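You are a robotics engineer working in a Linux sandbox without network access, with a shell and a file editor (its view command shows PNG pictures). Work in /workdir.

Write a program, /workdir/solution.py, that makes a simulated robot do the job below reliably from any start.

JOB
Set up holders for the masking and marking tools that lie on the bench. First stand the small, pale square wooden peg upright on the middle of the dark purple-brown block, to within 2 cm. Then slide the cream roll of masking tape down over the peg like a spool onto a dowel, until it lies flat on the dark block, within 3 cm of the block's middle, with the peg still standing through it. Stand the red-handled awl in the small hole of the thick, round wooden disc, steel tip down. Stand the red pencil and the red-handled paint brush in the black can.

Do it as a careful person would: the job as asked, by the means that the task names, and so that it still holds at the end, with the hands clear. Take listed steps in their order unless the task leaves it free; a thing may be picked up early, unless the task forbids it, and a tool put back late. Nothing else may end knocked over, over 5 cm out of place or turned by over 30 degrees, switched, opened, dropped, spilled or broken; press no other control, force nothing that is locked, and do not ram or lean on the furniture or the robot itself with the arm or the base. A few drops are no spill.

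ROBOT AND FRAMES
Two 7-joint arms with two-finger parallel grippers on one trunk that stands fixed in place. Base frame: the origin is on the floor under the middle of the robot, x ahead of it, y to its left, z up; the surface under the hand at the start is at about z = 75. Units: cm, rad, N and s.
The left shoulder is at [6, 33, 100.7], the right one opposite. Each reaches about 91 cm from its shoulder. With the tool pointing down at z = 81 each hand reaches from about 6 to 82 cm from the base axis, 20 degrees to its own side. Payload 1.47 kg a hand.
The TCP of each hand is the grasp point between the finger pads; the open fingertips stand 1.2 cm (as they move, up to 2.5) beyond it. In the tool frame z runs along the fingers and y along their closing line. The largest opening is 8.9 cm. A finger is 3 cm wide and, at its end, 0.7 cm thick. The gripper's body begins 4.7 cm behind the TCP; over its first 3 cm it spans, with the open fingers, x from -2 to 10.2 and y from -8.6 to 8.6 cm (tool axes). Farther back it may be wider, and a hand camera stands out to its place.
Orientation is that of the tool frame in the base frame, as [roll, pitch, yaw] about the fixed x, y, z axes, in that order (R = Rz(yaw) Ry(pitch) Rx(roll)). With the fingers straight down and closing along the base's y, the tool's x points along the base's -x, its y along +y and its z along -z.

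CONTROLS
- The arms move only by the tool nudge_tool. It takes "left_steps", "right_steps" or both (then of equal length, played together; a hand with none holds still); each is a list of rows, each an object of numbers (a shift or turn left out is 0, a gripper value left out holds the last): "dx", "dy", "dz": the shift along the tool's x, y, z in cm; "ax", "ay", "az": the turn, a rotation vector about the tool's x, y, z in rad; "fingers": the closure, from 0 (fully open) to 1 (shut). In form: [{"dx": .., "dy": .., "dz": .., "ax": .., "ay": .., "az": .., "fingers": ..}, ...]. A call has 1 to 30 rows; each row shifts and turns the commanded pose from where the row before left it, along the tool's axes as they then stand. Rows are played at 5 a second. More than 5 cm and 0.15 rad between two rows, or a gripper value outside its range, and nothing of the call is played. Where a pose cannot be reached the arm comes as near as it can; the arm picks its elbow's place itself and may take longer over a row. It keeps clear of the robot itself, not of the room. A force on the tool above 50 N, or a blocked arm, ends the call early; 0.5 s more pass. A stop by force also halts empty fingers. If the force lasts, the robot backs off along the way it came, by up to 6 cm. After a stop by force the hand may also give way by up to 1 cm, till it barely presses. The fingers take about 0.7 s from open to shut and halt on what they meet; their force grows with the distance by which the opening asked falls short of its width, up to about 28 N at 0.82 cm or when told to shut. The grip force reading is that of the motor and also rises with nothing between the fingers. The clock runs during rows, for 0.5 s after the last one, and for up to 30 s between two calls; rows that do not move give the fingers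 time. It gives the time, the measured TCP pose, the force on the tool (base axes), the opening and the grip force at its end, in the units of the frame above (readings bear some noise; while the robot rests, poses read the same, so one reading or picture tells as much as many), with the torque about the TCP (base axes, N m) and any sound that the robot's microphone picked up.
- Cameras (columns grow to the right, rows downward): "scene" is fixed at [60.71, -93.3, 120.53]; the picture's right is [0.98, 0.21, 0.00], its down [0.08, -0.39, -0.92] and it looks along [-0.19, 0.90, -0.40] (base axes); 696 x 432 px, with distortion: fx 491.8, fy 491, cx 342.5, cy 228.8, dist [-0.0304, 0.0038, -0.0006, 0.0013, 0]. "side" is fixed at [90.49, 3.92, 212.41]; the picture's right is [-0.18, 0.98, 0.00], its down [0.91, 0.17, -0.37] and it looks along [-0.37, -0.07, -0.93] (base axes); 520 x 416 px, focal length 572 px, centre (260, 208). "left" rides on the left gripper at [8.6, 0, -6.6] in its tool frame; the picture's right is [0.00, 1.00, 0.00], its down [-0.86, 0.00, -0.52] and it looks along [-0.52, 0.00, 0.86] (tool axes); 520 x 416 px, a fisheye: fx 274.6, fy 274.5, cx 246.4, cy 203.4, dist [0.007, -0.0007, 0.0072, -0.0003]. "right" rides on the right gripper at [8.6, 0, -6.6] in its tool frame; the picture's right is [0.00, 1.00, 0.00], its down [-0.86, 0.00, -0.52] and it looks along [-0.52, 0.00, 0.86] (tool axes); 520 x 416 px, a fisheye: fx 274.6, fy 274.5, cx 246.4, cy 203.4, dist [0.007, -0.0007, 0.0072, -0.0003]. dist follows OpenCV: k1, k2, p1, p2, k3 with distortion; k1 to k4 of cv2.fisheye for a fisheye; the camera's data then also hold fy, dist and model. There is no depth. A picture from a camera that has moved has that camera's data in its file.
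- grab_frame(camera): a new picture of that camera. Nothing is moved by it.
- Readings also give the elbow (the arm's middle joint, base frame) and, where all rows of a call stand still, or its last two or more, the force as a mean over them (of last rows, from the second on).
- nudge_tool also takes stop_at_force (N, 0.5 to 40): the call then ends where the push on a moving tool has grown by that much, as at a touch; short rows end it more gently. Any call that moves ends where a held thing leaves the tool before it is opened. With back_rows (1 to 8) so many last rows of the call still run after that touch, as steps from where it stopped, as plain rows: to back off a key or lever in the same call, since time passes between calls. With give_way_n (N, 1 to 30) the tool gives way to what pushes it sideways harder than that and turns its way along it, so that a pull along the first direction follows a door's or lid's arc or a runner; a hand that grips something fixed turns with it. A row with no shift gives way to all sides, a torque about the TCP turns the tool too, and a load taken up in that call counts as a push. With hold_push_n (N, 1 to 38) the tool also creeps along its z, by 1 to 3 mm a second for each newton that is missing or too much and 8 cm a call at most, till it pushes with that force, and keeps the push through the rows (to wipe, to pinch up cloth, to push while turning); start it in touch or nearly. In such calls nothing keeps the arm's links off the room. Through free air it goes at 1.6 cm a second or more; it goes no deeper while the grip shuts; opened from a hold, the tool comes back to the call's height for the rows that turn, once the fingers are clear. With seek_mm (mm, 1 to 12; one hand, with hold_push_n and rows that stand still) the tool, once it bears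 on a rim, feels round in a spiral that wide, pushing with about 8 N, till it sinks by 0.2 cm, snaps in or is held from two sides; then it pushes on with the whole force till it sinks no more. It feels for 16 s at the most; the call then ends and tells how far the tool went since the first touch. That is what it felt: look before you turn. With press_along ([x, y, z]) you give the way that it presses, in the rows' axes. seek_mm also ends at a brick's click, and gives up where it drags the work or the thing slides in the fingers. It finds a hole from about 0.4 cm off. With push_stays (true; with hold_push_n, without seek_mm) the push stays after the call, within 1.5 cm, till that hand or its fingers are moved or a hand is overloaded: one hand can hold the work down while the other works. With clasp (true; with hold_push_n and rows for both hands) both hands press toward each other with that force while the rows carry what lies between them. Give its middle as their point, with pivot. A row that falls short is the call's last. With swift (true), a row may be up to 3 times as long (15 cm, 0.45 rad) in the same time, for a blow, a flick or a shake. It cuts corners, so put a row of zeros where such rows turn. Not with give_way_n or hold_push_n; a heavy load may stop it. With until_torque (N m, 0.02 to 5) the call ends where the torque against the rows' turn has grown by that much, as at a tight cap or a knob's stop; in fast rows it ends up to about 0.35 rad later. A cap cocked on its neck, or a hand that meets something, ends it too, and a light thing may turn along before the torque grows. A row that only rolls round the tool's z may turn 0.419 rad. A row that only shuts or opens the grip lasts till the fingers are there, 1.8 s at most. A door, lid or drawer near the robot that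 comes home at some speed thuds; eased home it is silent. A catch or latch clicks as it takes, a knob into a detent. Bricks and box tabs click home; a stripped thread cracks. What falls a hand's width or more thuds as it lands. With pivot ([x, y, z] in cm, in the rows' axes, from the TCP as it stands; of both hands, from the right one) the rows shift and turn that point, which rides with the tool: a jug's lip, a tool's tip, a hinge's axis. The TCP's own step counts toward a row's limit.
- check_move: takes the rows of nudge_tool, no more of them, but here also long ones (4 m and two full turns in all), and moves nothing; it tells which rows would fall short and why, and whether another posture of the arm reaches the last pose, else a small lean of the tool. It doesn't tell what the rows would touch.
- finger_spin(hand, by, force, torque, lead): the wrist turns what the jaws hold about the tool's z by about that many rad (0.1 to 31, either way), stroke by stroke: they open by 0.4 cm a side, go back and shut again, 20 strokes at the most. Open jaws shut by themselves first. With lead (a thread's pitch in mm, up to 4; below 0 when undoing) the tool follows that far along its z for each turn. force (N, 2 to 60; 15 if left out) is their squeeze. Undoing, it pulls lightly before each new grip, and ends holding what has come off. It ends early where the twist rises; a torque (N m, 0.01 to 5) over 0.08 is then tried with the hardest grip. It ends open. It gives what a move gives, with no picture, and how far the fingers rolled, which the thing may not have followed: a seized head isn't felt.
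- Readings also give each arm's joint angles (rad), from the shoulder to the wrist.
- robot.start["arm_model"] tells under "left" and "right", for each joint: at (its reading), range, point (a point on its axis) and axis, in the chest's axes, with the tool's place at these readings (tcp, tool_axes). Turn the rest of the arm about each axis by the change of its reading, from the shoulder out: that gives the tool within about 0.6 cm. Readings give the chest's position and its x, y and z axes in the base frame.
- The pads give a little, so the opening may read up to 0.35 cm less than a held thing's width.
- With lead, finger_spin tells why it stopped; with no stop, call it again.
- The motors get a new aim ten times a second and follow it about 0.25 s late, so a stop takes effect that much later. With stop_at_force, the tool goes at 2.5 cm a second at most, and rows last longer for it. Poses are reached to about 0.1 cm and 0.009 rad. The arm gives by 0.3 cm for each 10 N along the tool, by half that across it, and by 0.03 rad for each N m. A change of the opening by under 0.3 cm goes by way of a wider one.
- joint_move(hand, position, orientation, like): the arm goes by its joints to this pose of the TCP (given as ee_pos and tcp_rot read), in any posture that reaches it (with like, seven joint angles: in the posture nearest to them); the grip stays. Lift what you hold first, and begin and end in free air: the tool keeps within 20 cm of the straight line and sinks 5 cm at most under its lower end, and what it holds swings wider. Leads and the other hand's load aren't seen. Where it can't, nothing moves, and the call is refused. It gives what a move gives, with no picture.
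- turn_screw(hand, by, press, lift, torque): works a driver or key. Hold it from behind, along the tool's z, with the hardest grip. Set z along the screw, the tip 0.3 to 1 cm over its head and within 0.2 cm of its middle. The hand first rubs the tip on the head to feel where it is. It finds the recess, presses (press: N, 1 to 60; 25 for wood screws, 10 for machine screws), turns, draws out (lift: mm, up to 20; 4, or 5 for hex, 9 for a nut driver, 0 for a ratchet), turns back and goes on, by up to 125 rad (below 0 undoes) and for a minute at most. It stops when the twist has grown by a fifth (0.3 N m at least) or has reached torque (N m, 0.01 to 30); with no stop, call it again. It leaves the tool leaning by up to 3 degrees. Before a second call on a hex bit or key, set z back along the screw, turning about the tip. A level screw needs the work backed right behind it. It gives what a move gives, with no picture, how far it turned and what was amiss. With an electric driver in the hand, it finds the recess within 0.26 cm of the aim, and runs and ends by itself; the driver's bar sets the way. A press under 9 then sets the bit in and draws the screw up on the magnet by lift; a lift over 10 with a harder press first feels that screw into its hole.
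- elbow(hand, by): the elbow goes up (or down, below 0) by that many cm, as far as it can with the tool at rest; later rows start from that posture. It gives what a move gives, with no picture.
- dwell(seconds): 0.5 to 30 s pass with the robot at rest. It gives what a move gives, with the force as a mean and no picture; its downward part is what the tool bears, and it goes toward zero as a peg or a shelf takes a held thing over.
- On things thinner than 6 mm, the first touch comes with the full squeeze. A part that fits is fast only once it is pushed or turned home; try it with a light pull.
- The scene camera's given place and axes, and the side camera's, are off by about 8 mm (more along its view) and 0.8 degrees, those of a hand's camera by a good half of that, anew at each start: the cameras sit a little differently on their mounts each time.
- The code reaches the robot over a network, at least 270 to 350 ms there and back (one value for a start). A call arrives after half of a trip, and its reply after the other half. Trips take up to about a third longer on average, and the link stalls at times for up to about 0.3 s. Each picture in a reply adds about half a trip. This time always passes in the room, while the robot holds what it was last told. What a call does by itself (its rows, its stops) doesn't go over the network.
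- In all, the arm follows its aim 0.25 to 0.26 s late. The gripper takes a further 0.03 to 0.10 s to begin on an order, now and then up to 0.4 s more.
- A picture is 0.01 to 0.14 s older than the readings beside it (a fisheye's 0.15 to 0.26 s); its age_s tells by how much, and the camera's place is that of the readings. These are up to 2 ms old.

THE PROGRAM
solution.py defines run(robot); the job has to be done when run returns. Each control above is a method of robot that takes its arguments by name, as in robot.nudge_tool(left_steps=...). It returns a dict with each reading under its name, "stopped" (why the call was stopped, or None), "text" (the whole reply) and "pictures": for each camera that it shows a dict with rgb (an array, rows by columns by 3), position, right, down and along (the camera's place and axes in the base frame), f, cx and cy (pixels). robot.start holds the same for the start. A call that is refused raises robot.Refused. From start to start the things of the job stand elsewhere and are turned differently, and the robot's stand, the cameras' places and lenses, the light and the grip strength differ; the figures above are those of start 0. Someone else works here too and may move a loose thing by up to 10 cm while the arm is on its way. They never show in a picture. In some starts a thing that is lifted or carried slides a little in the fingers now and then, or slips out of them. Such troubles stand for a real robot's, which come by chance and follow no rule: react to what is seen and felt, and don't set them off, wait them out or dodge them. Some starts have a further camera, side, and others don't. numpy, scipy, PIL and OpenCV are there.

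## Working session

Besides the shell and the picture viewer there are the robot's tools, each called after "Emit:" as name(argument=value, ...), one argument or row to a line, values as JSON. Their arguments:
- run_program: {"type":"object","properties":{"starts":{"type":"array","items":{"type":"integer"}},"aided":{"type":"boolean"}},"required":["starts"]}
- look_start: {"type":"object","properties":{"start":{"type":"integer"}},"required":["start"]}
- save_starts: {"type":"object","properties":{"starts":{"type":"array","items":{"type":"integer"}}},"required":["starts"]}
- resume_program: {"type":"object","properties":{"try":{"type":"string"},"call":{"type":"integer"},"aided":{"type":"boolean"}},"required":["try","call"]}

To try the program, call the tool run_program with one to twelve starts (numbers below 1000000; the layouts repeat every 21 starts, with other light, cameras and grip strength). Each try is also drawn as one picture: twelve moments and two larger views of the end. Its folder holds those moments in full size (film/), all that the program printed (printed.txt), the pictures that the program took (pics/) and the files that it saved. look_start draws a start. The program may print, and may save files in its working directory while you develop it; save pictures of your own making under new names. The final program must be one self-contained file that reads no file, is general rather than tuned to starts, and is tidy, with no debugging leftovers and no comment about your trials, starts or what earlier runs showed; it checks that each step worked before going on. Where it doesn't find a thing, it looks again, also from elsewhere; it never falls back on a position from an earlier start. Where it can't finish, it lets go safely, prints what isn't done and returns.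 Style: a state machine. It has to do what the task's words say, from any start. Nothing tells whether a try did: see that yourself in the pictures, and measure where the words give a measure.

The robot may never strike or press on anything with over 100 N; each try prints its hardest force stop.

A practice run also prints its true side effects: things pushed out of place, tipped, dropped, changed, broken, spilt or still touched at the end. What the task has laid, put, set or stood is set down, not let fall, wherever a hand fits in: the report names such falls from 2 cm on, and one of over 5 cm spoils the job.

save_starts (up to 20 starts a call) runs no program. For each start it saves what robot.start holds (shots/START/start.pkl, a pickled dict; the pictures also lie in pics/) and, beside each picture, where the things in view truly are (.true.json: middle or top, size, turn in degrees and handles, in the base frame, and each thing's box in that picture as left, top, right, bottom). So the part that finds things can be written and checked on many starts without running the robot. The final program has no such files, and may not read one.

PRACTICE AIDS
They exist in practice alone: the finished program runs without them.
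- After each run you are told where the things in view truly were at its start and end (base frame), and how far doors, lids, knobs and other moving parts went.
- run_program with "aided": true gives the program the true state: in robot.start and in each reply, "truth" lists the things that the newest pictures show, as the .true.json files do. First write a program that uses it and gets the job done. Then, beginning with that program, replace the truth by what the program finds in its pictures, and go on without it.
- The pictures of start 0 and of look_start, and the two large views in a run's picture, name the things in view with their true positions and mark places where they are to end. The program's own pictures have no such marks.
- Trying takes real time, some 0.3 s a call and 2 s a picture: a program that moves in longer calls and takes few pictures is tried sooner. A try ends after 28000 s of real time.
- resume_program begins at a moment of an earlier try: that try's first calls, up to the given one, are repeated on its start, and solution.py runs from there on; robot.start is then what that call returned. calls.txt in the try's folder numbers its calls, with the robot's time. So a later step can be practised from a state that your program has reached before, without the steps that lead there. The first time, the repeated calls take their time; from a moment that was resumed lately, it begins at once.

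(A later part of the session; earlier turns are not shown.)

```bash
cd /workdir; cat /tmp/mock1.txt | cut -c1-200; cat dev/mock.py
```

```text
#### 211 1
  stand the peg on the b left  hold 3.8 cost  7.3 room 2.1 t 1 obs True d27 el30 across 0.97 t1 | room 4.1
  slide the tape over th right hold 0.0 cost  5.0 room 4.5 t 4 obs True d27 el30 across 0.97 t1 | room 0.9
  stand the awl in the d left  hold 2.8 cost  6.0 room 3.4 t 1 obs True d27 el30 across 1.00 t1 | room 2.1
  stand the pencil in th right hold 1.8 cost  6.9 room 2.1 t 5 obs True d40 el30 across 0.59 t1 | room 1.3
  stand the brush in the right hold 0.8 cost  8.4 room 4.0 t 8 obs True d27 el30 across 1.00 t1 | room 1.0
All done.
 time 52 travel 62 moves 68 joint room 0.40
#### 212 1
  stand the peg on the b right hold 3.8 cost  6.1 room 5.7 t 2 obs True d27 el30 across 0.98 t1 | room 4.1
  slide the tape over th left  hold 0.0 cost  3.9 room 4.7 t 4 obs True d27 el30 across 0.98 t1 | room 0.9
  stand the awl in the d right hold 2.8 cost  5.4 room 2.2 t 2 obs True d27 el30 across 0.97 t1 | room 2.8
  stand the pencil in th right hold 0.8 cost  4.8 room 4.4 t 5 obs True d27 el30 across 1.00 t1 | room 1.4
  stand the brush in the right hold 0.8 cost  9.4 room 24.5 t 9 obs True d33 el30 across 0.90 t1 | room 1.4
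All done.
 time 59 travel 55 moves 61 joint room 0.39
#### 214 1
  stand the peg on the b left  hold 3.8 cost  7.9 room 1.4 t 1 obs True d33 el30 across 0.57 t1 | room 4.1
  slide the tape over th right hold 0.0 cost  4.2 room 7.3 t 4 obs True d33 el30 across 1.00 t1 | room 0.9
  set the brush aside    right hold 4.6 cost  9.2 room 2.2 t 7 obs True d33 el30 across 0.98 t1 | room 8.2
  stand the awl in the d right hold 1.7 cost  5.5 room 1.5 t 2 obs True d62 el45 across 0.71 t1 | room 4.9
  stand the pencil in th right hold 2.8 cost  8.5 room 1.3 t 5 obs True d50 el30 across 0.93 t1 | room 1.3
  stand the brush in the right hold 0.8 cost  8.0 room 5.4 t 11 obs True d33 el30 across 0.95 t1 | room 1.2
All done.
 time 70 travel 71 moves 81 joint room 0.25
#### 217 1
  set the awl aside      left  hold 5.2 cost 13.9 room 0.6 t 7 obs True d27 el30 across 0.96 t1 | room 4.9
  stand the peg on the b left  hold 4.5 cost  8.8 room 0.9 t 1 obs True d27 el30 across 1.00 t1 | room 4.1
  slide the tape over th right hold 0.0 cost  4.7 room 6.3 t 4 obs True d27 el30 across 0.93 t1 | room 0.9
  stand the awl in the d right hold 0.8 cost  5.0 room 4.5 t 3 obs True d27 el30 across 1.00 t1 | room 2.8
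  stand the pencil in th right hold 1.3 cost  4.7 room 5.3 t 3 obs True d27 el30 across 0.97 t1 | room 1.7
  stand the brush in the right hold 0.8 cost  9.4 room 7.4 t 9 obs True d33 el30 across 0.95 t1 | room 0.8
All done.
 time 65 travel 71 moves 77 joint room 0.37
#### 220 1
  stand the peg on the b left  hold 3.8 cost  6.6 room 2.3 t 1 obs True d50 el45 across 0.91 t5 | room 4.1
  slide the tape over th left  hold 0.0 cost  4.9 room 4.6 t 3 obs True d33 el30 across 0.99 t1 | room 0.9
  stand the awl in the d right hold 1.6 cost  5.0 room 1.9 t 1 obs True d62 el45 across 0.87 t1 | room 4.5
  stand the pencil in th right hold 1.8 cost  5.5 room 3.7 t 2 obs True d33 el30 across 0.74 t1 | room 1.3
  stand the brush in the right hold 0.8 cost  8.5 room 5.8 t 10 obs True d27 el30 across 0.98 t1 | room 1.0
All done.
 time 52 travel 56 moves 61 joint room 0.35
#### 222 1
  stand the peg on the b left  hold 3.8 cost  8.5 room 0.6 t 1 obs True d40 el30 across 0.87 t9 | room 3.9
  slide the tape over th left  hold 0.0 cost  5.3 room 4.0 t 3 obs True d27 el30 across 0.98 t1 | room 0.9
  stand the awl in the d right hold 0.8 cost  3.7 room 8.8 t 1 obs True d40 el30 across 0.91 t1 | room 6.0
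  stand the pencil in th right hold 1.8 cost  5.6 room 3.1 t 5 obs True d27 el30 across 0.99 t1 | room 1.4
  stand the brush in the right hold 1.3 cost  8.5 room 4.1 t 12 obs True d27 el30 across 1.00 t1 | room 1.5
All done.
 time 66 travel 60 moves 63 joint room 0.27
#### 223 1
  stand the peg on the b right hold 3.8 cost  6.5 room 4.3 t 1 obs True d33 el30 across 0.94 t1 | room 4.1
  slide the tape over th right hold 0.0 cost  4.3 room 6.8 t 5 obs True d27 el30 across 0.95 t1 | room 0.9
  stand the awl in the d left  hold 0.8 cost  2.7 room 6.5 t 1 obs True d27 el30 across 1.00 t1 | room 5.9
  stand the pencil in th right hold 0.8 cost  5.6 room 2.0 t 7 obs True d33 el30 across 0.74 t1 | room 1.4
  stand the brush in the right hold 4.3 cost 11.8 room 1.4 t 5 obs True d27 el30 across 0.88 t1 | room 1.3
All done.
 time 52 travel 59 moves 67 joint room 0.40
#### 225 1
  stand the peg on the b left  hold 3.8 cost  6.3 room 3.3 t 1 obs True d40 el30 across 0.77 t1 | room 4.1
  slide the tape over th left  hold 0.0 cost  4.9 room 4.8 t 4 obs True d27 el30 across 0.88 t1 | room 0.9
  stand the awl in the d left  hold 5.5 cost 11.8 room 0.5 t 1 obs True d27 el45 across 0.98 t1 | room 6.5
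  stand the pencil in th right hold 0.8 cost  6.2 room 1.0 t 3 obs True d27 el30 across 1.00 t1 | room 1.4
  stand the brush in the right hold 0.8 cost  9.1 room 7.2 t 8 obs True d27 el30 across 0.97 t1 | room 0.9
All done.
 time 48 travel 57 moves 59 joint room 0.35
#### 226 1
There seems to be no way to stand the peg on the block.
{'can': [[0.6, 0.8, -0.0], [58.5, -10.4, 81.0]], 'block': [[-0.2, -1.0, -0.0], [44.9, 11.7, 77.2]], 'disc': [[-0.7, -0.7, 0.0], [41.3, -38.4, 77.3]], 'tape': [[0.9, -0.5, 0.0], [50.9, 28.1, 76.3]], 'p
There seems to be no way to stand the peg on the block.
{'can': [[0.6, 0.8, -0.0], [58.5, -10.4, 81.0]], 'block': [[-0.2, -1.0, -0.0], [44.9, 11.7, 77.2]], 'disc': [[-0.7, -0.7, 0.0], [41.3, -38.4, 77.3]], 'tape': [[0.9, -0.5, 0.0], [50.9, 28.1, 76.3]], 'p
There seems to be no way to stand the peg on the block.
{'can': [[0.6, 0.8, -0.0], [58.5, -10.4, 81.0]], 'block': [[-0.2, -1.0, -0.0], [44.9, 11.7, 77.2]], 'disc': [[-0.7, -0.7, 0.0], [41.3, -38.4, 77.3]], 'tape': [[0.9, -0.5, 0.0], [50.9, 28.1, 76.3]], 'p
  stand the awl in the d right hold 0.8 cost  3.1 room 4.3 t 1 obs True d27 el30 across 0.98 t1 | room 6.0
  stand the pencil in th right hold 1.8 cost  6.3 room 4.4 t 6 obs True d33 el30 across 0.74 t1 | room 1.3
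  stand the brush in the right hold 2.8 cost  8.9 room 2.9 t 8 obs True d27 el30 across 1.00 t1 | room 1.5
Not done: stand the peg on the block; slide the tape over the peg
 time 38 travel 34 moves 39 joint room 0.45
#### 227 1
There seems to be no way to stand the peg on the block.
{'can': [[0.6, 0.8, -0.0], [56.3, -19.0, 81.0]], 'block': [[-0.9, 0.4, -0.0], [52.7, 2.5, 77.2]], 'disc': [[-1.0, -0.3, 0.0], [42.4, -26.1, 77.3]], 'tape': [[-1.0, -0.2, -0.0], [40.2, 34.8, 76.3]], 'p
There seems to be no way to stand the peg on the block.
{'can': [[0.6, 0.8, -0.0], [56.3, -19.0, 81.0]], 'block': [[-0.9, 0.4, -0.0], [52.7, 2.5, 77.2]], 'disc': [[-1.0, -0.3, 0.0], [42.4, -26.1, 77.3]], 'tape': [[-1.0, -0.2, -0.0], [40.2, 34.8, 76.3]], 'p
There seems to be no way to stand the peg on the block.
{'can': [[0.6, 0.8, -0.0], [56.3, -19.0, 81.0]], 'block': [[-0.9, 0.4, -0.0], [52.7, 2.5, 77.2]], 'disc': [[-1.0, -0.3, 0.0], [42.4, -26.1, 77.3]], 'tape': [[-1.0, -0.2, -0.0], [40.2, 34.8, 76.3]], 'p
  stand the awl in the d right hold 1.6 cost  5.0 room 1.9 t 2 obs True d27 el30 across 0.97 t1 | room 3.6
  stand the pencil in th right hold 0.8 cost  5.6 room 4.0 t 11 obs True d33 el30 across 0.74 t1 | room 1.4
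  stand the brush in the right hold 0.8 cost  8.7 room 3.9 t 8 obs True d27 el30 across 0.97 t1 | room 1.2
Not done: stand the peg on the block; slide the tape over the peg
 time 42 travel 37 moves 42 joint room 0.26
#### 228 1
  stand the peg on the b right hold 3.8 cost  7.1 room 4.7 t 1 obs True d27 el30 across 0.97 t1 | room 3.9
  slide the tape over th right hold 0.0 cost  5.6 room 3.1 t 4 obs True d33 el30 across 0.99 t1 | room 0.9
  stand the awl in the d left  hold 0.8 cost  4.6 room 5.2 t 2 obs True d27 el30 across 0.87 t1 | room 2.6
  stand the pencil in th right hold 0.8 cost  5.6 room 2.6 t 8 obs True d27 el30 across 0.93 t1 | room 1.4
  stand the brush in the left  hold 2.8 cost 10.6 room 8.6 t 12 obs True d27 el30 across 0.99 t1 | room 1.4
All done.
 time 63 travel 62 moves 64 joint room 0.37
#### 229 1
  stand the peg on the b left  hold 3.8 cost 11.8 room 0.2 t 1 obs True d40 el30 across 0.77 t1 | room 4.1
  slide the tape over th left  hold 0.0 cost  6.3 room 1.3 t 3 obs True d27 el30 across 0.88 t1 | room 0.9
  stand the awl in the d right hold 0.8 cost  4.2 room 1.6 t 2 obs True d27 el30 across 0.97 t1 | room 6.0
  stand the pencil in th right hold 1.8 cost  6.1 room 5.8 t 7 obs True d27 el30 across 0.99 t1 | room 1.4
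  stand the brush in the right hold 0.8 cost  7.7 room 4.3 t 10 obs True d27 el30 across 0.98 t1 | room 1.4
All done.
 time 58 travel 59 moves 64 joint room 0.27
#### 230 1
There seems to be no way to stand the peg on the block.
{'can': [[-0.9, 0.5, -0.0], [60.0, -9.2, 81.0]], 'block': [[-0.3, 0.9, 0.0], [25.2, 18.1, 77.2]], 'disc': [[1.0, 0.0, 0.0], [25.7, -9.6, 77.3]], 'tape': [[1.0, -0.0, -0.0], [27.8, 49.2, 76.3]], 'peg':
There seems to be no way to stand the peg on the block.
{'can': [[-0.9, 0.5, -0.0], [60.0, -9.2, 81.0]], 'block': [[-0.3, 0.9, 0.0], [25.2, 18.1, 77.2]], 'disc': [[1.0, 0.0, 0.0], [25.7, -9.6, 77.3]], 'tape': [[1.0, -0.0, -0.0], [27.8, 49.2, 76.3]], 'peg':
There seems to be no way to stand the peg on the block.
{'can': [[-0.9, 0.5, -0.0], [60.0, -9.2, 81.0]], 'block': [[-0.3, 0.9, 0.0], [25.2, 18.1, 77.2]], 'disc': [[1.0, 0.0, 0.0], [25.7, -9.6, 77.3]], 'tape': [[1.0, -0.0, -0.0], [27.8, 49.2, 76.3]], 'peg':
  stand the awl in the d right hold 0.8 cost  4.7 room 1.6 t 2 obs True d40 el60 across 0.97 t1 | room 6.0
  stand the pencil in th right hold 0.8 cost  5.4 room 1.8 t 5 obs True d27 el30 across 0.95 t1 | room 1.4
  stand the brush in the right hold 0.8 cost  7.6 room 13.0 t 10 obs True d27 el30 across 1.00 t1 | room 1.2
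Not done: stand the peg on the block; slide the tape over the peg
 time 42 travel 36 moves 37 joint room 0.39
#### 211 2
  stand the peg on the b right hold 0.6 cost  1.9 room 4.5 t 2 obs True d27 el30 across 0.97 t1 | room 3.7
  slide the tape over th left  hold 0.0 cost  4.8 room 6.1 t 5 obs True d27 el30 across 0.84 t1 | room 0.9
  stand the awl in the d right hold 0.8 cost  3.3 room 4.1 t 1 obs True d27 el45 across 0.97 t1 | room 2.8
  stand the pencil in th right hold 0.8 cost  4.8 room 5.8 t 6 obs True d27 el30 across 0.95 t1 | room 1.4
  stand the brush in the right hold 0.8 cost  8.7 room 2.6 t 12 obs True d27 el30 across 0.97 t1 | room 0.8
All done.
 time 67 travel 51 moves 58 joint room 0.40
#### 212 2
  stand the peg on the b left  hold 0.6 cost  2.3 room 4.1 t 1 obs True d33 el45 across 0.98 t1 | room 3.7
  slide the tape over th right hold 0.0 cost  4.4 room 4.3 t 4 obs True d27 el30 across 0.93 t1 | room 0.9
  stand the awl in the d left  hold 0.8 cost  4.1 room 3.8 t 2 obs True d27 el30 across 0.91 t1 | room 6.0
  stand the pencil in th right hold 1.3 cost  4.6 room 4.7 t 4 obs True d40 el30 across 0.59 t1 | room 1.7
  stand the brush in the right hold 1.3 cost 10.0 room 9.9 t 10 obs True d27 el30 across 0.98 t1 | room 0.9
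All done.
 time 62 travel 54 moves 62 joint room 0.28
#### 214 2
  stand the peg on the b right hold 0.6 cost  2.8 room 2.5 t 3 obs True d27 el30 across 0.97 t1 | room 3.7
  slide the tape over th right hold 0.0 cost  4.5 room 8.7 t 5 obs True d33 el30 across 0.99 t1 | room 0.9
  stand the awl in the d left  hold 0.8 cost  2.7 room 3.2 t 1 obs True d27 el30 across 0.97 t1 | room 6.0
  stand the pencil in th right hold 1.3 cost  5.8 room 5.9 t 16 obs True d40 el45 across 0.69 t1 | room 1.7
  stand the brush in the right hold 0.8 cost  7.6 room 9.6 t 9 obs True d27 el30 across 0.99 t1 | room 1.4
All done.
 time 72 travel 57 moves 63 joint room 0.39
#### 217 2
  stand the peg on the b right hold 0.6 cost  2.2 room 3.2 t 2 obs True d27 el30 across 0.97 t1 | room 3.7
  slide the tape over th left  hold 0.0 cost  4.1 room 3.9 t 5 obs True d27 el30 across 0.92 t1 | room 0.9
  stand the awl in the d right hold 2.3 cost  7.7 room 0.6 t 1 obs True d27 el30 across 0.91 t1 | room 6.1
  stand the pencil in th right hold 0.8 cost  6.4 room 1.3 t 6 obs True d50 el30 across 0.93 t1 | room 1.4
  stand the brush in the right hold 0.8 cost  9.3 room 2.2 t 9 obs True d27 el30 across 0.97 t1 | room 1.2
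All done.
 time 61 travel 59 moves 62 joint room 0.26
#### 220 2
  stand the peg on the b right hold 0.6 cost  2.0 room 5.1 t 1 obs True d27 el30 across 0.91 t1 | room 3.7
  slide the tape over th left  hold 0.0 cost  4.6 room 4.4 t 3 obs True d27 el45 across 0.96 t1 | room 0.9
  stand the awl in the d right hold 0.8 cost  3.6 room 2.0 t 2 obs True d27 el30 across 1.00 t1 | room 6.0
  stand the pencil in th right hold 1.8 cost  6.0 room 3.1 t 4 obs True d33 el30 across 0.74 t1 | room 1.3
  stand the brush in the right hold 1.3 cost 10.8 room 2.3 t 12 obs True d50 el30 across 0.98 t3 | room 1.0
All done.
 time 64 travel 55 moves 62 joint room 0.15
#### 222 2
  stand the peg on the b left  hold 0.6 cost  2.4 room 4.1 t 2 obs True d33 el45 across 0.98 t1 | room 3.7
  set the awl aside      left  hold 1.8 cost  7.8 room 1.3 t 9 obs True d33 el30 across 0.98 t1 | room 3.9
  slide the tape over th left  hold 0.2 cost  5.4 room 3.7 t 4 obs True d33 el30 across 0.95 t1 | room 0.9
  stand the awl in the d right hold 0.8 cost  4.0 room 3.3 t 3 obs True d27 el30 across 1.00 t1 | room 6.0
  stand the pencil in th right hold 3.3 cost  9.1 room 1.5 t 5 obs True d33 el30 across 0.92 t2 | room 1.4
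  stand the brush in the right hold 2.8 cost  9.7 room 3.2 t 11 obs True d27 el30 across 1.00 t1 | room 1.0
All done.
 time 82 travel 72 moves 81 joint room 0.37
"""mock.py SEED world...  (seed 0 = as seen; else things are moved by up to 10 cm and turned)"""
from rec import *
import os,time,io,contextlib
def world(name):
    f=f'/tmp/w_{name}.pkl'
    if not os.path.exists(f):
        R=Rec(sorted(glob.glob(f"/workdir/runs/*_start{name}"))[-1].split("/")[-1]); n=[k for k,s in R.snaps.items() if len(s['calls'])>8][:8][-1]
        pickle.dump((R.snaps[n]['poses'],R.maps[0],R.start),open(f,'wb'))
    return pickle.load(open(f,'rb'))
class Mock:
    class Refused(Exception): pass
    def __init__(s,start):
        s.start=start; s.r=dict(start); s.arms={h:Arm(h,start) for h in SIDES}; s.travel=0; s.moves=0; s.minroom=9
    def put(s,h,q):
        T=s.arms[h].forward(q[None])[0][0]; s.travel+=np.abs(q-s.r[h+'_joint angles']).max()
        s.minroom=min(s.minroom,np.minimum(q-s.arms[h].low,s.arms[h].high-q).min())
        s.r=dict(s.r); s.r.update({h+'_joint angles':q,h+'_ee_pos':T[:3,3],h+'_tcp_rot':Rotation.from_matrix(T[:3,:3]).as_euler('xyz'),'stopped':None})
    def joint_move(s,hand,position,orientation,like):
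        s.moves+=1; s.put(hand,np.array(like)); return s.r
    def nudge_tool(s,left_steps=None,right_steps=None,stop_at_force=None):
        h='left' if left_steps else 'right'; s.r['stopped']=None
        for r in left_steps or right_steps:
            if 'fingers' in r: s.r[h+'_grip_width']=8.88*(1-r['fingers']) or s.shut(); continue
            q=np.array(s.r[h+'_joint angles']); T=s.arms[h].forward(q[None])[0][0]@frame([r['dx'],r['dy'],r['dz']],Rotation.from_rotvec([r['ax'],r['ay'],r['az']]).as_matrix())
            s.put(h,s.arms[h].solve(T[None],q[None],5)[0][0])
            if stop_at_force==3 and r['dx']**2+r['dy']**2+r['dz']**2<.0121 and r is (left_steps or right_steps)[7]: s.r['stopped']='force'; break
        return s.r
class J(Job):
    def survey(s):
        s.surveys=9
        if s.plan is None and s.bench.things[0].pose is None:
            for t in s.bench.things: t.pose=s.poses[t.name]
            s.bench.clutter,s.bench.flat=s.map[0].astype(float),s.map[1]
            if s.seed:
                g=np.random.default_rng(s.seed)
                for t in s.bench.things:
                    p0=t.pose
                    if t.name=='peg' and s.seed%2: p0=shift(*p0[:2,3])@resting(t.shape,BENCH,turn(Y,90))
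                    for k in range(300):
                        t.pose=shift(*p0[:2,3]+g.uniform(-9,9,2))@turn(Z,g.uniform(0,360))@shift(*-p0[:2,3])@p0; c=t.cloud
                        ij=np.rint(c-s.bench.cells[0,0]).astype(int)
                        if c[:,0].min()>33 and c[:,0].max()<75 and abs(c[:,1]).max()<58 and s.bench.flat[ij[:,0],ij[:,1]].all() and s.bench.clearance(c,t).min()>1.5: break
                    else: t.pose=p0
        return State.CHOOSE
    def fit_in_place(s,step,*a):
        if step.place is None: return False
        if step is s.step and step.thing.name=='pencil' and step.holder:
            G=step.guesses(); d=-unit(s.hand[:3,2]*(1,1,0)); up=G[:,:3,0]*np.sign(G[:,2:3,0]); 
            step.thing.pose=G[np.argmax(-up@(turn(Z,RANDOM.normal()*20)[:3,:3]@d)-norm((G[:,:3,3]-step.holder.position)[:,:2])*.1)]
        return True
    def choose(s):
        t=time.time(); r=super().choose()
        if r is State.SURVEY: print({t.name:t.pose[:3,[0,3]].T.round(1).tolist() for t in s.bench.things})
        if r is State.APPROACH:
            p=s.plan; w=p.options.cheapest_from(s.body.joints(p.side))[0]
            print(f'  {s.step.words[:22]:22} {p.side:5} hold {p.hold.cost:.1f} cost {p.cost:4.1f} room {s.planner.hand_room(w,p.hold.opening,s.step.thing):.1f} t {time.time()-t:.0f}',end=' ')
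        return r
    def release(s):
        l=s.body.load; s.hand=s.body.tool(l.side); print('| room %.1f'%min(s.planner.hand_room(s.way,s.body.opening(l.side)+s.step.leeway,l.thing,s.step.brushed,floor=70),s.planner.load_room(s.way,l,s.step.holder,s.step.brushed)))
        return super().release()
class V0:
    def __init__(s,T): s.eye=(T@CAMERA)[:3,3]
_ac=Planner.aim_camera
def ac(s,side,focus,wish,*a):
    t=time.time(); r=_ac(s,side,focus,wish,*a)
    if s.body.load:
        e=(s.body.tool(side)@CAMERA)[:3,3]-focus; print(f'obs {r} d{norm(e):.0f} el{np.degrees(np.arcsin(unit(e)[2])):.0f} across {abs(unit(e*(1,1,0))@s.body.tool(other_side(side))[:3,1]):.2f} t{time.time()-t:.0f}',end=' ')
    elif not r: print('AIM FAILED')
    return r
Planner.aim_camera=ac; StandAwl.sharpen=lambda *a:None
def one(arg):
    seed,name=arg; out=io.StringIO()
    with contextlib.redirect_stdout(out):
        poses,mp,st=world(name); m=Mock(st); j=J(m); j.poses,j.map,j.seed=poses,mp,seed; m.shut=lambda: j.plan.hold.width
        j.body.look=lambda side,*a: V0(j.body.tool(side)); j.bench.follow=j.bench.follow_held=j.bench.search_anyhow=lambda *a: True; j.bench.glance_over=lambda *a: None
        t=time.time(); print('####',name,seed)
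        try: j.run()
        except Exception: import traceback; print(traceback.format_exc())
        print(f' time {time.time()-t:.0f} travel {m.travel:.0f} moves {m.moves} joint room {m.minroom:.2f}')
    return '\n'.join(l for l in out.getvalue().split('\n') if not l.endswith(': done'))
if __name__=='__main__':
    from multiprocessing import Pool
    with Pool(int(os.environ.get('P',3))) as p:
        for o in p.imap(one,[(int(s),n) for s in sys.argv[1].split(',') for n in sys.argv[2:]]): print(o,end='',flush=True)
```

```bash
cd /workdir; cat dev/parts/10_head.py dev/parts/20_shapes.py dev/parts/30_body.py
```

```text
"""Set up holders for the masking and marking tools on the bench.

The hand cameras survey the bench, calibrate themselves on its grain and map the clutter. Each
thing is then tracked by fitting a model of its outline and colours to the pictures. A state
machine (class Job) takes the steps in turn: plan, approach, grasp, carry, align, lower, release
and check, with states to find a thing again and to give up safely.

Units are cm, N and s; angles are in rad unless they are called degrees. Poses are 4 x 4 matrices.
"""

from collections import Counter
from contextlib import suppress
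from dataclasses import dataclass, replace
from enum import Enum, auto
from functools import lru_cache
from itertools import combinations, product

import cv2
import numpy as np
from numpy.linalg import inv
from scipy import fft, ndimage
from scipy.sparse.csgraph import dijkstra
from scipy.spatial.distance import cdist
from scipy.spatial.transform import Rotation

BENCH = 75.0
AREA = ((16.0, 96.0), (-76.0, 68.0))
WITHIN_REACH = ((16.0, 88.0), (-66.0, 60.0))
FULL_OPENING = 8.88
SIDES = ("left", "right")
X, Y, Z = np.eye(3)
RANDOM = np.random.default_rng(0)


class Setback(Exception):
    """A move or a measurement did not go as planned."""


class Refusal(Setback):
    """The robot would not make a move, and stands as before."""


# ------------------------------------------------------------------------------------ geometry

def frame(position=(0, 0, 0), rotation=np.eye(3)):
    pose = np.eye(4)
    pose[:3, :3], pose[:3, 3] = rotation, position
    return pose


def shift(x=0.0, y=0.0, z=0.0):
    return frame((x, y, z))


def turn(axis, degrees):
    return frame(rotation=Rotation.from_rotvec(axis * np.radians(degrees)).as_matrix())


def raised(pose, height):
    return shift(z=height) @ pose


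def nudged(pose, change, basis):
    """The pose shifted and turned by six numbers (or rows of six) given in the frame basis."""
    step = np.tile(np.eye(4), change.shape[:-1] + (1, 1))
    step[..., :3, :3] = Rotation.from_rotvec(change[..., 3:]).as_matrix()
    step[..., :3, 3] = change[..., :3]
    return basis @ step @ inv(basis) @ pose


def placed(pose, points):
    return points @ np.swapaxes(pose[..., :3, :3], -1, -2) + pose[..., None, :3, 3]


def local(pose, points):
    return (points - pose[:3, 3]) @ pose[:3, :3]


def dot(a, b):
    return np.einsum("...i,...i", a, b)


def norm(vectors):
    return np.sqrt(dot(vectors, vectors))


def unit(vectors):
    return vectors / (norm(vectors)[..., None] + 1e-9)


def roll_pitch_yaw(pose):
    yaw = np.arctan2(pose[1, 0], pose[0, 0])
    rest = turn(Z, -np.degrees(yaw)) @ pose
    return [float(np.arctan2(-rest[1, 2], rest[1, 1])), float(np.arctan2(-rest[2, 0], rest[0, 0])),
            float(yaw)]


def angle_between(a, b):
    return Rotation.from_matrix(a[:3, :3].T @ b[:3, :3]).magnitude()


def distance_between(a, b):
    return norm(a[:3, 3] - b[:3, 3])


def has_moved(before, after):
    return distance_between(before, after) > 1.5 or angle_between(before, after) > 0.2


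def line_of_poses(a, b, stride, swing=0.12):
    """Poses along the straight way from a to b, without a."""
    twist = Rotation.from_matrix(a[:3, :3].T @ b[:3, :3]).as_rotvec()
    count = int(max(distance_between(a, b) / stride, norm(twist) / swing)) + 1
    return [frame(a[:3, 3] + (b[:3, 3] - a[:3, 3]) * t,
                  a[:3, :3] @ Rotation.from_rotvec(twist * t).as_matrix())
            for t in np.arange(1, count + 1) / count]


def spaced(low, high, step):
    return np.linspace(low, high, int(np.ceil(abs(high - low) / step)) + 1)


def plane_grid(z, step, area=AREA):
    x, y = np.meshgrid(np.arange(*area[0], step), np.arange(*area[1], step), indexing="ij")
    return np.stack([x, y, np.full_like(x, z)], -1)


def ring(radius, z, count):
    angle = np.arange(count) * 2 * np.pi / count
    return np.stack([radius * np.cos(angle), radius * np.sin(angle), np.full(count, z)], -1)


def slab_distance(excess):
    """Signed distance to an intersection of slabs, from how far each one is exceeded."""
    return norm(np.maximum(excess, 0)) + np.minimum(excess.max(-1), 0)
# -------------------------------------------------------------------------------------- shapes
#
# Every shape has, in its own frame:
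#   cloud            points on its surface
#   pieces           clouds whose hulls make it up
#   distance(p)      signed distance of points to it
#   outline(eye)     points and tangents of its edges, and which of them the eye sees
#   spots, colours   points on it and the names of the colours expected there
#   yaws             the turns, in degrees, in which to look for it
#   look_alikes      changes of its pose that look much the same

class Box:
    yaws, look_alikes = range(0, 180, 6), (np.eye(4), turn(Z, 90))

    def __init__(self, size, colour):
        self.half = np.array(size) / 2
        points, tangents, faces = [], [], []
        for axis, a, b in product(range(3), (-1, 1), (-1, 1)):
            along, first, second = np.roll(np.eye(3), -axis, 0) * [[1], [a], [b]]
            for t in np.linspace(-0.85, 0.85, 9):
                points.append((first + second + t * along) * self.half)
                tangents.append(along)
                faces.append((first, second))
        self.points, self.tangents, self.faces = map(np.array, (points, tangents, faces))
        lattice = np.array(list(product(*(spaced(-1, 1, 0.9 / h) for h in self.half))))
        self.cloud = lattice[np.abs(lattice).max(1) == 1] * self.half
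        self.pieces = [self.cloud]
        lattice = np.array(list(product((-1, -0.6, 0, 0.6, 1), repeat=3)))
        lattice = lattice[(np.abs(lattice) == 1).sum(1) == 1]
        self.spots, self.normals = lattice * self.half, np.trunc(lattice)
        self.colours = np.full(len(self.spots), colour)

    def distance(self, points):
        return slab_distance(np.abs(points) - self.half)

    def outline(self, eye):
        sight = unit(eye[..., None, :] - self.points)
        seen = (dot(sight[..., None, :], self.faces) > 0.08).any(-1)
        return self.points + 0 * sight, self.tangents + 0 * sight, seen


class Tube:
    """An upright cylinder with a bore, which a floor may close. Its spots are on rings on its
    top or, at the full radius, around its wall."""

    yaws, look_alikes = (0,), (np.eye(4),)

    def __init__(self, radius, bore, height, floor, colour, spot_radii):
        self.radius, self.bore, self.top, self.floor = radius, bore, height / 2, floor
        self.cloud = np.vstack([ring(r, z, 32) for r in (radius, bore)
                                for z in spaced(-self.top, self.top, 1.3)])
        self.pieces = [self.cloud[(np.arange(len(self.cloud)) - first) % 32 < 5]
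                       for first in range(0, 32, 4)]
        self.spots = np.vstack([ring(r, self.top if r < radius else 0, 12) for r in spot_radii])
        self.normals = np.where(self.spots[:, 2:] > 0, Z, self.spots / radius)
        self.colours = np.full(len(self.spots), colour)
        rims = [ring(radius, self.top, 48), ring(radius, -self.top, 24)]
        if not floor:
            rims.append(ring(bore, self.top, 32))
        self.points = np.vstack(rims)

    def distance(self, points):
        r, z = np.hypot(points[..., 0], points[..., 1]), points[..., 2]
        solid = slab_distance(np.stack([r - self.radius, np.abs(z) - self.top], -1))
        bottom = self.floor - self.top if self.floor else -np.inf
        return np.maximum(solid, -slab_distance(np.stack([r - self.bore, bottom - z], -1)))

    def outline(self, eye):
        sight = unit(eye[..., None, :] - self.points)
        outward = unit(self.points * (1, 1, 0))
        seen = (self.points[:, 2] * sight[..., 2] > 0) | (dot(sight, outward) > 0.1)
        return self.points + 0 * sight, np.cross(Z, outward) + 0 * sight, seen


class Rod:
    """A slim thing along x. Its profile has rows of (place from the head, half width, half
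    thickness); its bands have rows of (from, to, colour); marks are lines across it."""

    yaws = range(0, 360, 4)

    def __init__(self, profile, bands, marks):
        self.profile = np.array(profile, float)
        self.length = self.profile[-1, 0]
        self.profile[:, 0] -= self.length / 2
        self.x = spaced(0.4 - self.length / 2, self.length / 2 - 0.4, 0.45)
        self.marks = np.array(marks) - self.length / 2
        self.cloud = np.vstack([ring(1, 0, 8)[:, [2, 0, 1]] * self.section(x) + x * X
                                for x in spaced(-self.length / 2, self.length / 2, 0.8)])
        self.pieces = [self.cloud]
        spots = [(x - self.length / 2, colour) for start, end, colour in bands
                 for x in spaced(start, end, 0.5)]
        self.spots = np.array([x * X for x, _ in spots])
        self.normals = None
        self.colours = np.array([colour for _, colour in spots])
        red = self.spots[self.colours == "red", 0].mean()
        self.look_alikes = (np.eye(4), shift(2 * red) @ turn(Z, 180))

    def section(self, x):
        """Half sizes across the rod at x, as a vector (0, y, z)."""
        return np.stack([0 * x] + [np.interp(x, *self.profile[:, [0, i]].T) for i in (1, 2)], -1)

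    def distance(self, points):
        half = self.section(points[..., 0])[..., 1:]
        round_off = half.min(-1, keepdims=True)
        across = slab_distance(np.abs(points[..., 1:]) - half + round_off) - round_off[..., 0]
        return slab_distance(np.stack([np.abs(points[..., 0]) - self.length / 2, across], -1))

    def outline(self, eye):
        side = unit(np.cross(X, eye))[..., None, :]
        front = unit(eye * (0, 1, 1))[..., None, :]

        def surface(x, towards):
            return x[:, None] * X + unit(towards * self.section(x)) * self.section(x)

        points = [surface(self.x, side), surface(self.x, -side)]
        tangents = [unit(surface(self.x + 0.2, s) - surface(self.x - 0.2, s))
                    for s in (side, -side)]
        for offset in (-0.4, 0, 0.4):
            middle = self.marks[:, None] * X
            points.append(middle + offset * (surface(self.marks, side) - middle)
                          + 0.5 * (surface(self.marks, front) - middle))
            tangents.append(side + 0 * middle)
        points, tangents = np.concatenate(points, -2), np.concatenate(tangents, -2)
        return points, tangents, np.ones(points.shape[:-1], bool)


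@dataclass(eq=False)
class Thing:
    name: str
    shape: object
    sure: float  # the score from which a match counts as this thing
    pose: np.ndarray = None

    @property
    def position(self):
        return self.pose[:3, 3]

    @property
    def cloud(self):
        return placed(self.pose, self.shape.cloud)

    @property
    def top(self):
        return self.cloud[:, 2].max()

    @property
    def bottom(self):
        return self.cloud[:, 2].min()

    @property
    def lies_on_bench(self):
        return self.bottom < BENCH + 0.3 and self.top < BENCH + 13

    def distance(self, points):
        return self.shape.distance(local(self.pose, points))


def things_of_the_job():
    brush = Rod([(0, 0.3, 0.2), (0.5, 0.8, 0.4), (1.5, 1.08, 0.5), (2.8, 1.15, 0.55),
                 (4.5, 0.95, 0.5), (6.0, 0.75, 0.5), (7.0, 0.9, 0.5), (8.5, 1.5, 0.55),
                 (10.0, 1.8, 0.6), (12.8, 1.85, 0.6), (13.0, 2.0, 0.6), (17.6, 2.05, 0.55)],
                [(1.2, 9.3, "red"), (10.6, 12.4, "steel"), (13.5, 17.0, "grey")],
                (0.0, 10.0, 13.0, 17.6))
    pencil = Rod([(0, 0.38, 0.38), (15.8, 0.38, 0.38), (17.2, 0.05, 0.05)],
                 [(1.3, 2.0, "steel"), (2.8, 15.3, "red"), (16.1, 16.5, "pine")], (0.0, 2.3, 15.8))
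    awl = Rod([(0, 0.5, 0.5), (6.6, 0.5, 0.5), (6.8, 0.17, 0.17), (13.0, 0.15, 0.15),
               (15.0, 0.03, 0.03)], [(0.4, 6.2, "red"), (7.5, 12.5, "plain")], (0.0, 6.7))
    return [Thing("can", Tube(4.8, 4.4, 12.0, 0.4, "black", (1.5, 3.5, 4.8)), 0.45),
            Thing("block", Box((11.0, 8.5, 4.5), "purple"), 0.4),
            Thing("disc", Tube(5.05, 0.28, 4.6, 1.5, "cream", (1.5, 3.0, 4.3)), 0.58),
            Thing("tape", Tube(5.52, 3.78, 2.5, 0.0, "cream", (4.5, 5.0)), 0.52),
            Thing("peg", Box((3.8, 4.1, 7.8), "pine"), 0.4),
            Thing("brush", brush, 0.5), Thing("pencil", pencil, 0.52), Thing("awl", awl, 0.52)]
# ---------------------------------------------------------------------------- the robot's body

CAMERA = frame((8.6, 0, -6.6), np.array([[0, 1, 0], [-0.855, 0, -0.519], [-0.519, 0, 0.855]]).T)
POINTING_DOWN = turn(Y, 180)
BALL = unit(np.array([way for way in product((-1.0, 0.0, 1.0), repeat=3) if any(way)]))


def knuckle_angle(opening):
    return np.arcsin((opening / 2 - 0.9) / 5.5)


def fingertip(opening):
    """How far the fingertips stand beyond the TCP."""
    return 5.5 * np.cos(knuckle_angle(opening)) - 3.0


def hand_parts(opening):
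    """The hand as prisms: (x range, polygon in y and z, room to spare for it), in tool axes."""
    pad, tip, a = opening / 2, fingertip(opening), knuckle_angle(opening)
    elbow = (3.5 + 2.7 * np.cos(a) + 4.85 * np.sin(a), -9.1 - 2.7 * np.sin(a) + 4.85 * np.cos(a))
    finger = [
        ((-1.5, 1.5), [(pad, tip), (pad + 0.7, tip), (pad + 0.7, tip - 1.1), (pad, tip - 1.1)], 0),
        ((-1.5, 1.5), [(pad, tip - 1.1), (pad + 1.3, tip - 1.1), (pad + 1.3, tip - 3.8),
                       (pad, tip - 3.8)], 0),
        ((-1.5, 1.5), [(pad + 1.3, tip - 3.8), (pad + 1.8, tip - 4.6), (2.7, -7.6), (1.3, -7.6),
                       (pad, tip - 3.8)], 0),
        ((-0.75, 0.75), [(pad + 1.4, tip - 4.0), elbow, (3.5, -9.1)], 0.1)]
    blocks = [((-2.2, 3.1), 5.2, -4.7, -7.0, 0.3), ((-2.7, 3.4), 5.2, -7.0, -10.0, 0.4),
              ((-3.7, 3.7), 5.0, -10.0, -14.0, 0.6), ((-3.9, 3.9), 5.4, -14.0, -18.0, 0.8),
              ((-5.5, -2.0), 1.9, -8.4, -12.6, 0.6), ((3.0, 8.0), 0.6, -9.0, -13.0, 0.6),
              ((7.2, 11.2), 1.5, -6.6, -10.2, 0.8)]
    return ([(span, np.array(polygon) * (side, 1), spare)
             for span, polygon, spare in finger for side in (1, -1)]
            + [(span, np.array([(-y, front), (y, front), (y, back), (-y, back)]), spare)
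               for span, y, front, back, spare in blocks])


def prism_points(span, polygon, step):
    corners = zip(polygon, np.roll(polygon, 1, 0))
    edge = np.vstack([a + (b - a) * spaced(0, 1, step / norm(b - a))[:-1, None] for a, b in corners])
    return np.array([(x, *point) for x in spaced(*span, step) for point in edge])


@lru_cache(maxsize=None)
def hand_cloud(opening, step):
    """Points on the hand, and the room that each is to keep."""
    parts = [(prism_points(span, polygon, step * (2 if spare > 0.2 else 1)), spare)
             for span, polygon, spare in hand_parts(opening)]
    return (np.vstack([points for points, _ in parts]),
            np.concatenate([np.full(len(points), spare) for points, spare in parts]))


class Arm:
    """Kinematics of one arm; its methods work on many postures at once."""

    RADII = np.array([7, 7, 7.5, 7, 7, 8, 6, 5.5, 5.5, 5.5, 5.2, 5.2, 4.6, 4.6, 6, 8, 4.5, 3.5])
    UPPER_ARM, FOREARM, LINKS, HAND = slice(0, 5), slice(5, 14), slice(0, 14), slice(14, None)
    ON_TOOL = np.array([(0, 0, -25), (0, 0, -20), (0, 0, -15), (0, 0, -7), (0, 0, 0), (9, 0, -8.4)])

    def __init__(self, side, start):
        model = start["arm_model"][side]
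        chest = frame(start["chest position"], np.array(start["chest axes"]).T)
        self.side, self.sign = side, 1 if side == "left" else -1
        self.zero = np.array(model["at"])
        self.low, self.high = np.array(model["range"]).T
        self.low[1] = -1.25  # the upper arm is not to lean far back
        self.pivots = placed(chest, np.array(model["point"]))
        self.axes = unit(np.array(model["axis"]) @ chest[:3, :3].T)
        self.tool = chest @ frame(model["tcp"], Rotation.from_matrix(
            np.array(model["tool_axes"]).T).as_matrix())
        self.skews = np.array([np.cross(np.eye(3), axis) for axis in self.axes])

    def forward(self, joints):
        """Tool poses, and a point on and the direction of each joint's axis."""
        change = (joints - self.zero)[..., None, None]
        turns = (np.eye(3) + np.sin(change) * self.skews
                 + (1 - np.cos(change)) * (self.skews @ self.skews))
        pose = np.tile(np.eye(4), (len(joints), 1, 1))
        pivots, axes = np.empty((2, len(joints), 7, 3))
        for i in range(7):
            rotation = pose[:, :3, :3]
            pivots[:, i] = rotation @ self.pivots[i] + pose[:, :3, 3]
            axes[:, i] = rotation @ self.axes[i]
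            rotation = rotation @ turns[:, i]
            pose[:, :3, :3], pose[:, :3, 3] = rotation, pivots[:, i] - rotation @ self.pivots[i]
        return pose @ self.tool, pivots, axes

    def spheres(self, joints):
        """Tool poses, and the middles of spheres (of RADII) that cover the arm."""
        tool, pivots, axes = self.forward(joints)
        shoulder, elbow, wrist = pivots[:, 1], pivots[:, 3], pivots[:, 5]
        forearm = axes[:, 4] * ((elbow - wrist) * axes[:, 4]).sum(1, keepdims=True)
        links = ([shoulder - 20 * Z, shoulder - 10 * Z]
                 + [shoulder + (elbow - shoulder) * t for t in (0, 0.33, 0.67, 1)]
                 + [wrist + forearm * t for t in (1, 0.75, 0.5, 0.25)]
                 + [wrist + axes[:, 5] * t for t in (-4, 4)])
        return tool, np.hstack([np.stack(links, 1), placed(tool, self.ON_TOOL)])

    def strain(self, joints):
        """A cost for awkward postures: joints near their ends and a swung-out elbow."""
        room = np.minimum(joints - self.low, self.high - joints)
        return (8 * (np.maximum(0.6 - room, 0) ** 2).sum(-1)
                + 0.5 * joints[..., 2] ** 2 + 0.08 * joints[..., 4] ** 2)

    def solve(self, goals, joints, rounds, relax=0):
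        """Postures that reach the goals, starting from the given ones, and whether they do.
        In the first `relax` rounds the elbow also drifts towards less strain."""
        for done in range(rounds):
            tool, pivots, axes = self.forward(joints)
            twist = goals[:, :3, :3] @ np.swapaxes(tool[:, :3, :3], 1, 2)
            error = np.hstack([(goals - tool)[:, :3, 3] / 30,
                               Rotation.from_matrix(twist).as_rotvec()])[..., None]
            columns = np.concatenate([np.cross(axes, tool[:, None, :3, 3] - pivots) / 30, axes], 2)
            jacobian = np.swapaxes(columns, 1, 2)
            drift = np.zeros(joints.shape + (1,))
            if done < relax:
                probes = joints[:, None] + 0.01 * np.eye(7)
                drift = 25 * (self.strain(joints)[:, None] - self.strain(probes))[..., None]
                drift = np.clip(drift, -0.3, 0.3)
            step = (drift + columns @ np.linalg.solve(jacobian @ columns + 1e-3 * np.eye(6),
                                                      error - jacobian @ drift))[..., 0]
            step /= np.maximum(1, np.abs(step).max(1, keepdims=True) / 0.5)
            joints = np.clip(joints + step, self.low + 0.15, self.high - 0.15)
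        return joints, norm(error[..., 0]) < 4e-3

    def seeds(self, goals, joints):
        """For each goal, postures to start solving from: the present one and some plain ones."""
        wrist = goals[:, :3, 3] - 24.7 * goals[:, :3, 2] - self.pivots[0]
        plain = np.array([(0, 0, 0, 2.0, roll, bend, spin) for spin in (-2, 0, 2)
                          for roll, bend in ((0, 0.8), (1.4, 1.5), (-1.4, 1.5))])
        seeds = np.tile(np.vstack([joints, plain]), (len(goals), 1, 1))
        seeds[:, 1:, 0] = np.arctan2(wrist[:, 1], wrist[:, 0])[:, None] * self.axes[0, 2]
        return seeds


class Body:
    """The robot: its latest readings, its cameras and its plain moves."""

    def __init__(self, robot):
        self.robot, self.reading = robot, robot.start
        self.arms = {side: Arm(side, robot.start) for side in SIDES}
        self.mountings = dict.fromkeys(SIDES, np.eye(4))
        self.bench_tones = dict.fromkeys(SIDES, np.float32([4.8, 0.2, 0.27]))
        self.load = None

    def tool(self, side):
        rotation = Rotation.from_euler("xyz", self.reading[f"{side}_tcp_rot"]).as_matrix()
        return frame(self.reading[f"{side}_ee_pos"], rotation)

    def pads(self, side):
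        return self.tool(side) @ shift(z=fingertip(self.opening(side)) - 1.5)

    def joints(self, side):
        return np.array(self.reading[f"{side}_joint angles"])

    def opening(self, side):
        return float(np.clip(self.reading[f"{side}_grip_width"], 0, FULL_OPENING))

    def look(self, side, things):
        parts = []
        for hand, arm in self.arms.items():
            parts += [placed(self.tool(hand), prism_points(span, polygon, 1.5))
                      for span, polygon, _ in hand_parts(self.opening(hand))]
            middles = arm.spheres(self.joints(hand)[None])[1][0]
            parts += [middle + radius * BALL
                      for middle, radius in zip(middles[Arm.LINKS], Arm.RADII)]
        picture = self.robot.grab_frame(camera=side)["pictures"][side]
        view = View(picture, side, self.mountings[side], self.bench_tones[side], parts, things)
        self.bench_tones[side] = (self.bench_tones[side] + view.bench_tone) / 2
        return view

    def command(self, control, **arguments):
        """Run a control; returns why it stopped early, if it did."""
        try:
            self.reading = control(**arguments)
        except self.robot.Refused as refusal:
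            raise Refusal(f"a move was refused: {refusal}") from refusal
        if self.load:
            self.load.thing.pose = self.tool(self.load.side) @ self.load.grip
        return self.reading["stopped"]

    def set_opening(self, side, opening):
        row = {"fingers": float(np.clip(1 - opening / FULL_OPENING, 0, 1))}
        self.command(self.robot.nudge_tool, **{f"{side}_steps": [row]})

    def feel_for_hole(self, side):
        """Press the load down and feel round with it until it sinks."""
        self.command(self.robot.nudge_tool, hold_push_n=3, seek_mm=5,
                     press_along=(-self.tool(side)[2, :3]).tolist(), **{f"{side}_steps": [{}] * 5})

    def swing(self, side, joints):
        """Go to a posture in the joints' space."""
        goal = self.arms[side].forward(joints[None])[0][0]
        stopped = self.command(self.robot.joint_move, hand=side, position=goal[:3, 3].tolist(),
                               orientation=roll_pitch_yaw(goal), like=joints.tolist())
        if stopped or distance_between(self.tool(side), goal) > 2:
            raise Setback(f"the {side} arm did not arrive: {stopped}")

    def glide(self, side, goals, stride=1.5, touch=None):
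        """Go straight from pose to pose. With a touch force, tells whether a touch ended it."""
        poses = [self.tool(side)]
        for goal in goals:
            poses += line_of_poses(poses[-1], goal, stride)
        rows = []
        for before, after in zip(poses, poses[1:]):
            step = inv(before) @ after
            values = np.r_[step[:3, 3], Rotation.from_matrix(step[:3, :3]).as_rotvec()]
            rows.append(dict(zip(("dx", "dy", "dz", "ax", "ay", "az"), values.tolist())))
        guard = {"stop_at_force": touch} if touch else {}
        for first in range(0, len(rows), 30):
            stopped = self.command(self.robot.nudge_tool, **guard,
                                   **{f"{side}_steps": rows[first:first + 30]})
            if stopped and touch and "force" in stopped:
                return True
            if stopped:
                raise Setback(f"the {side} hand was stopped: {stopped}")
        if distance_between(self.tool(side), poses[-1]) > 1:
            raise Setback(f"the {side} hand fell short")
        return False
```

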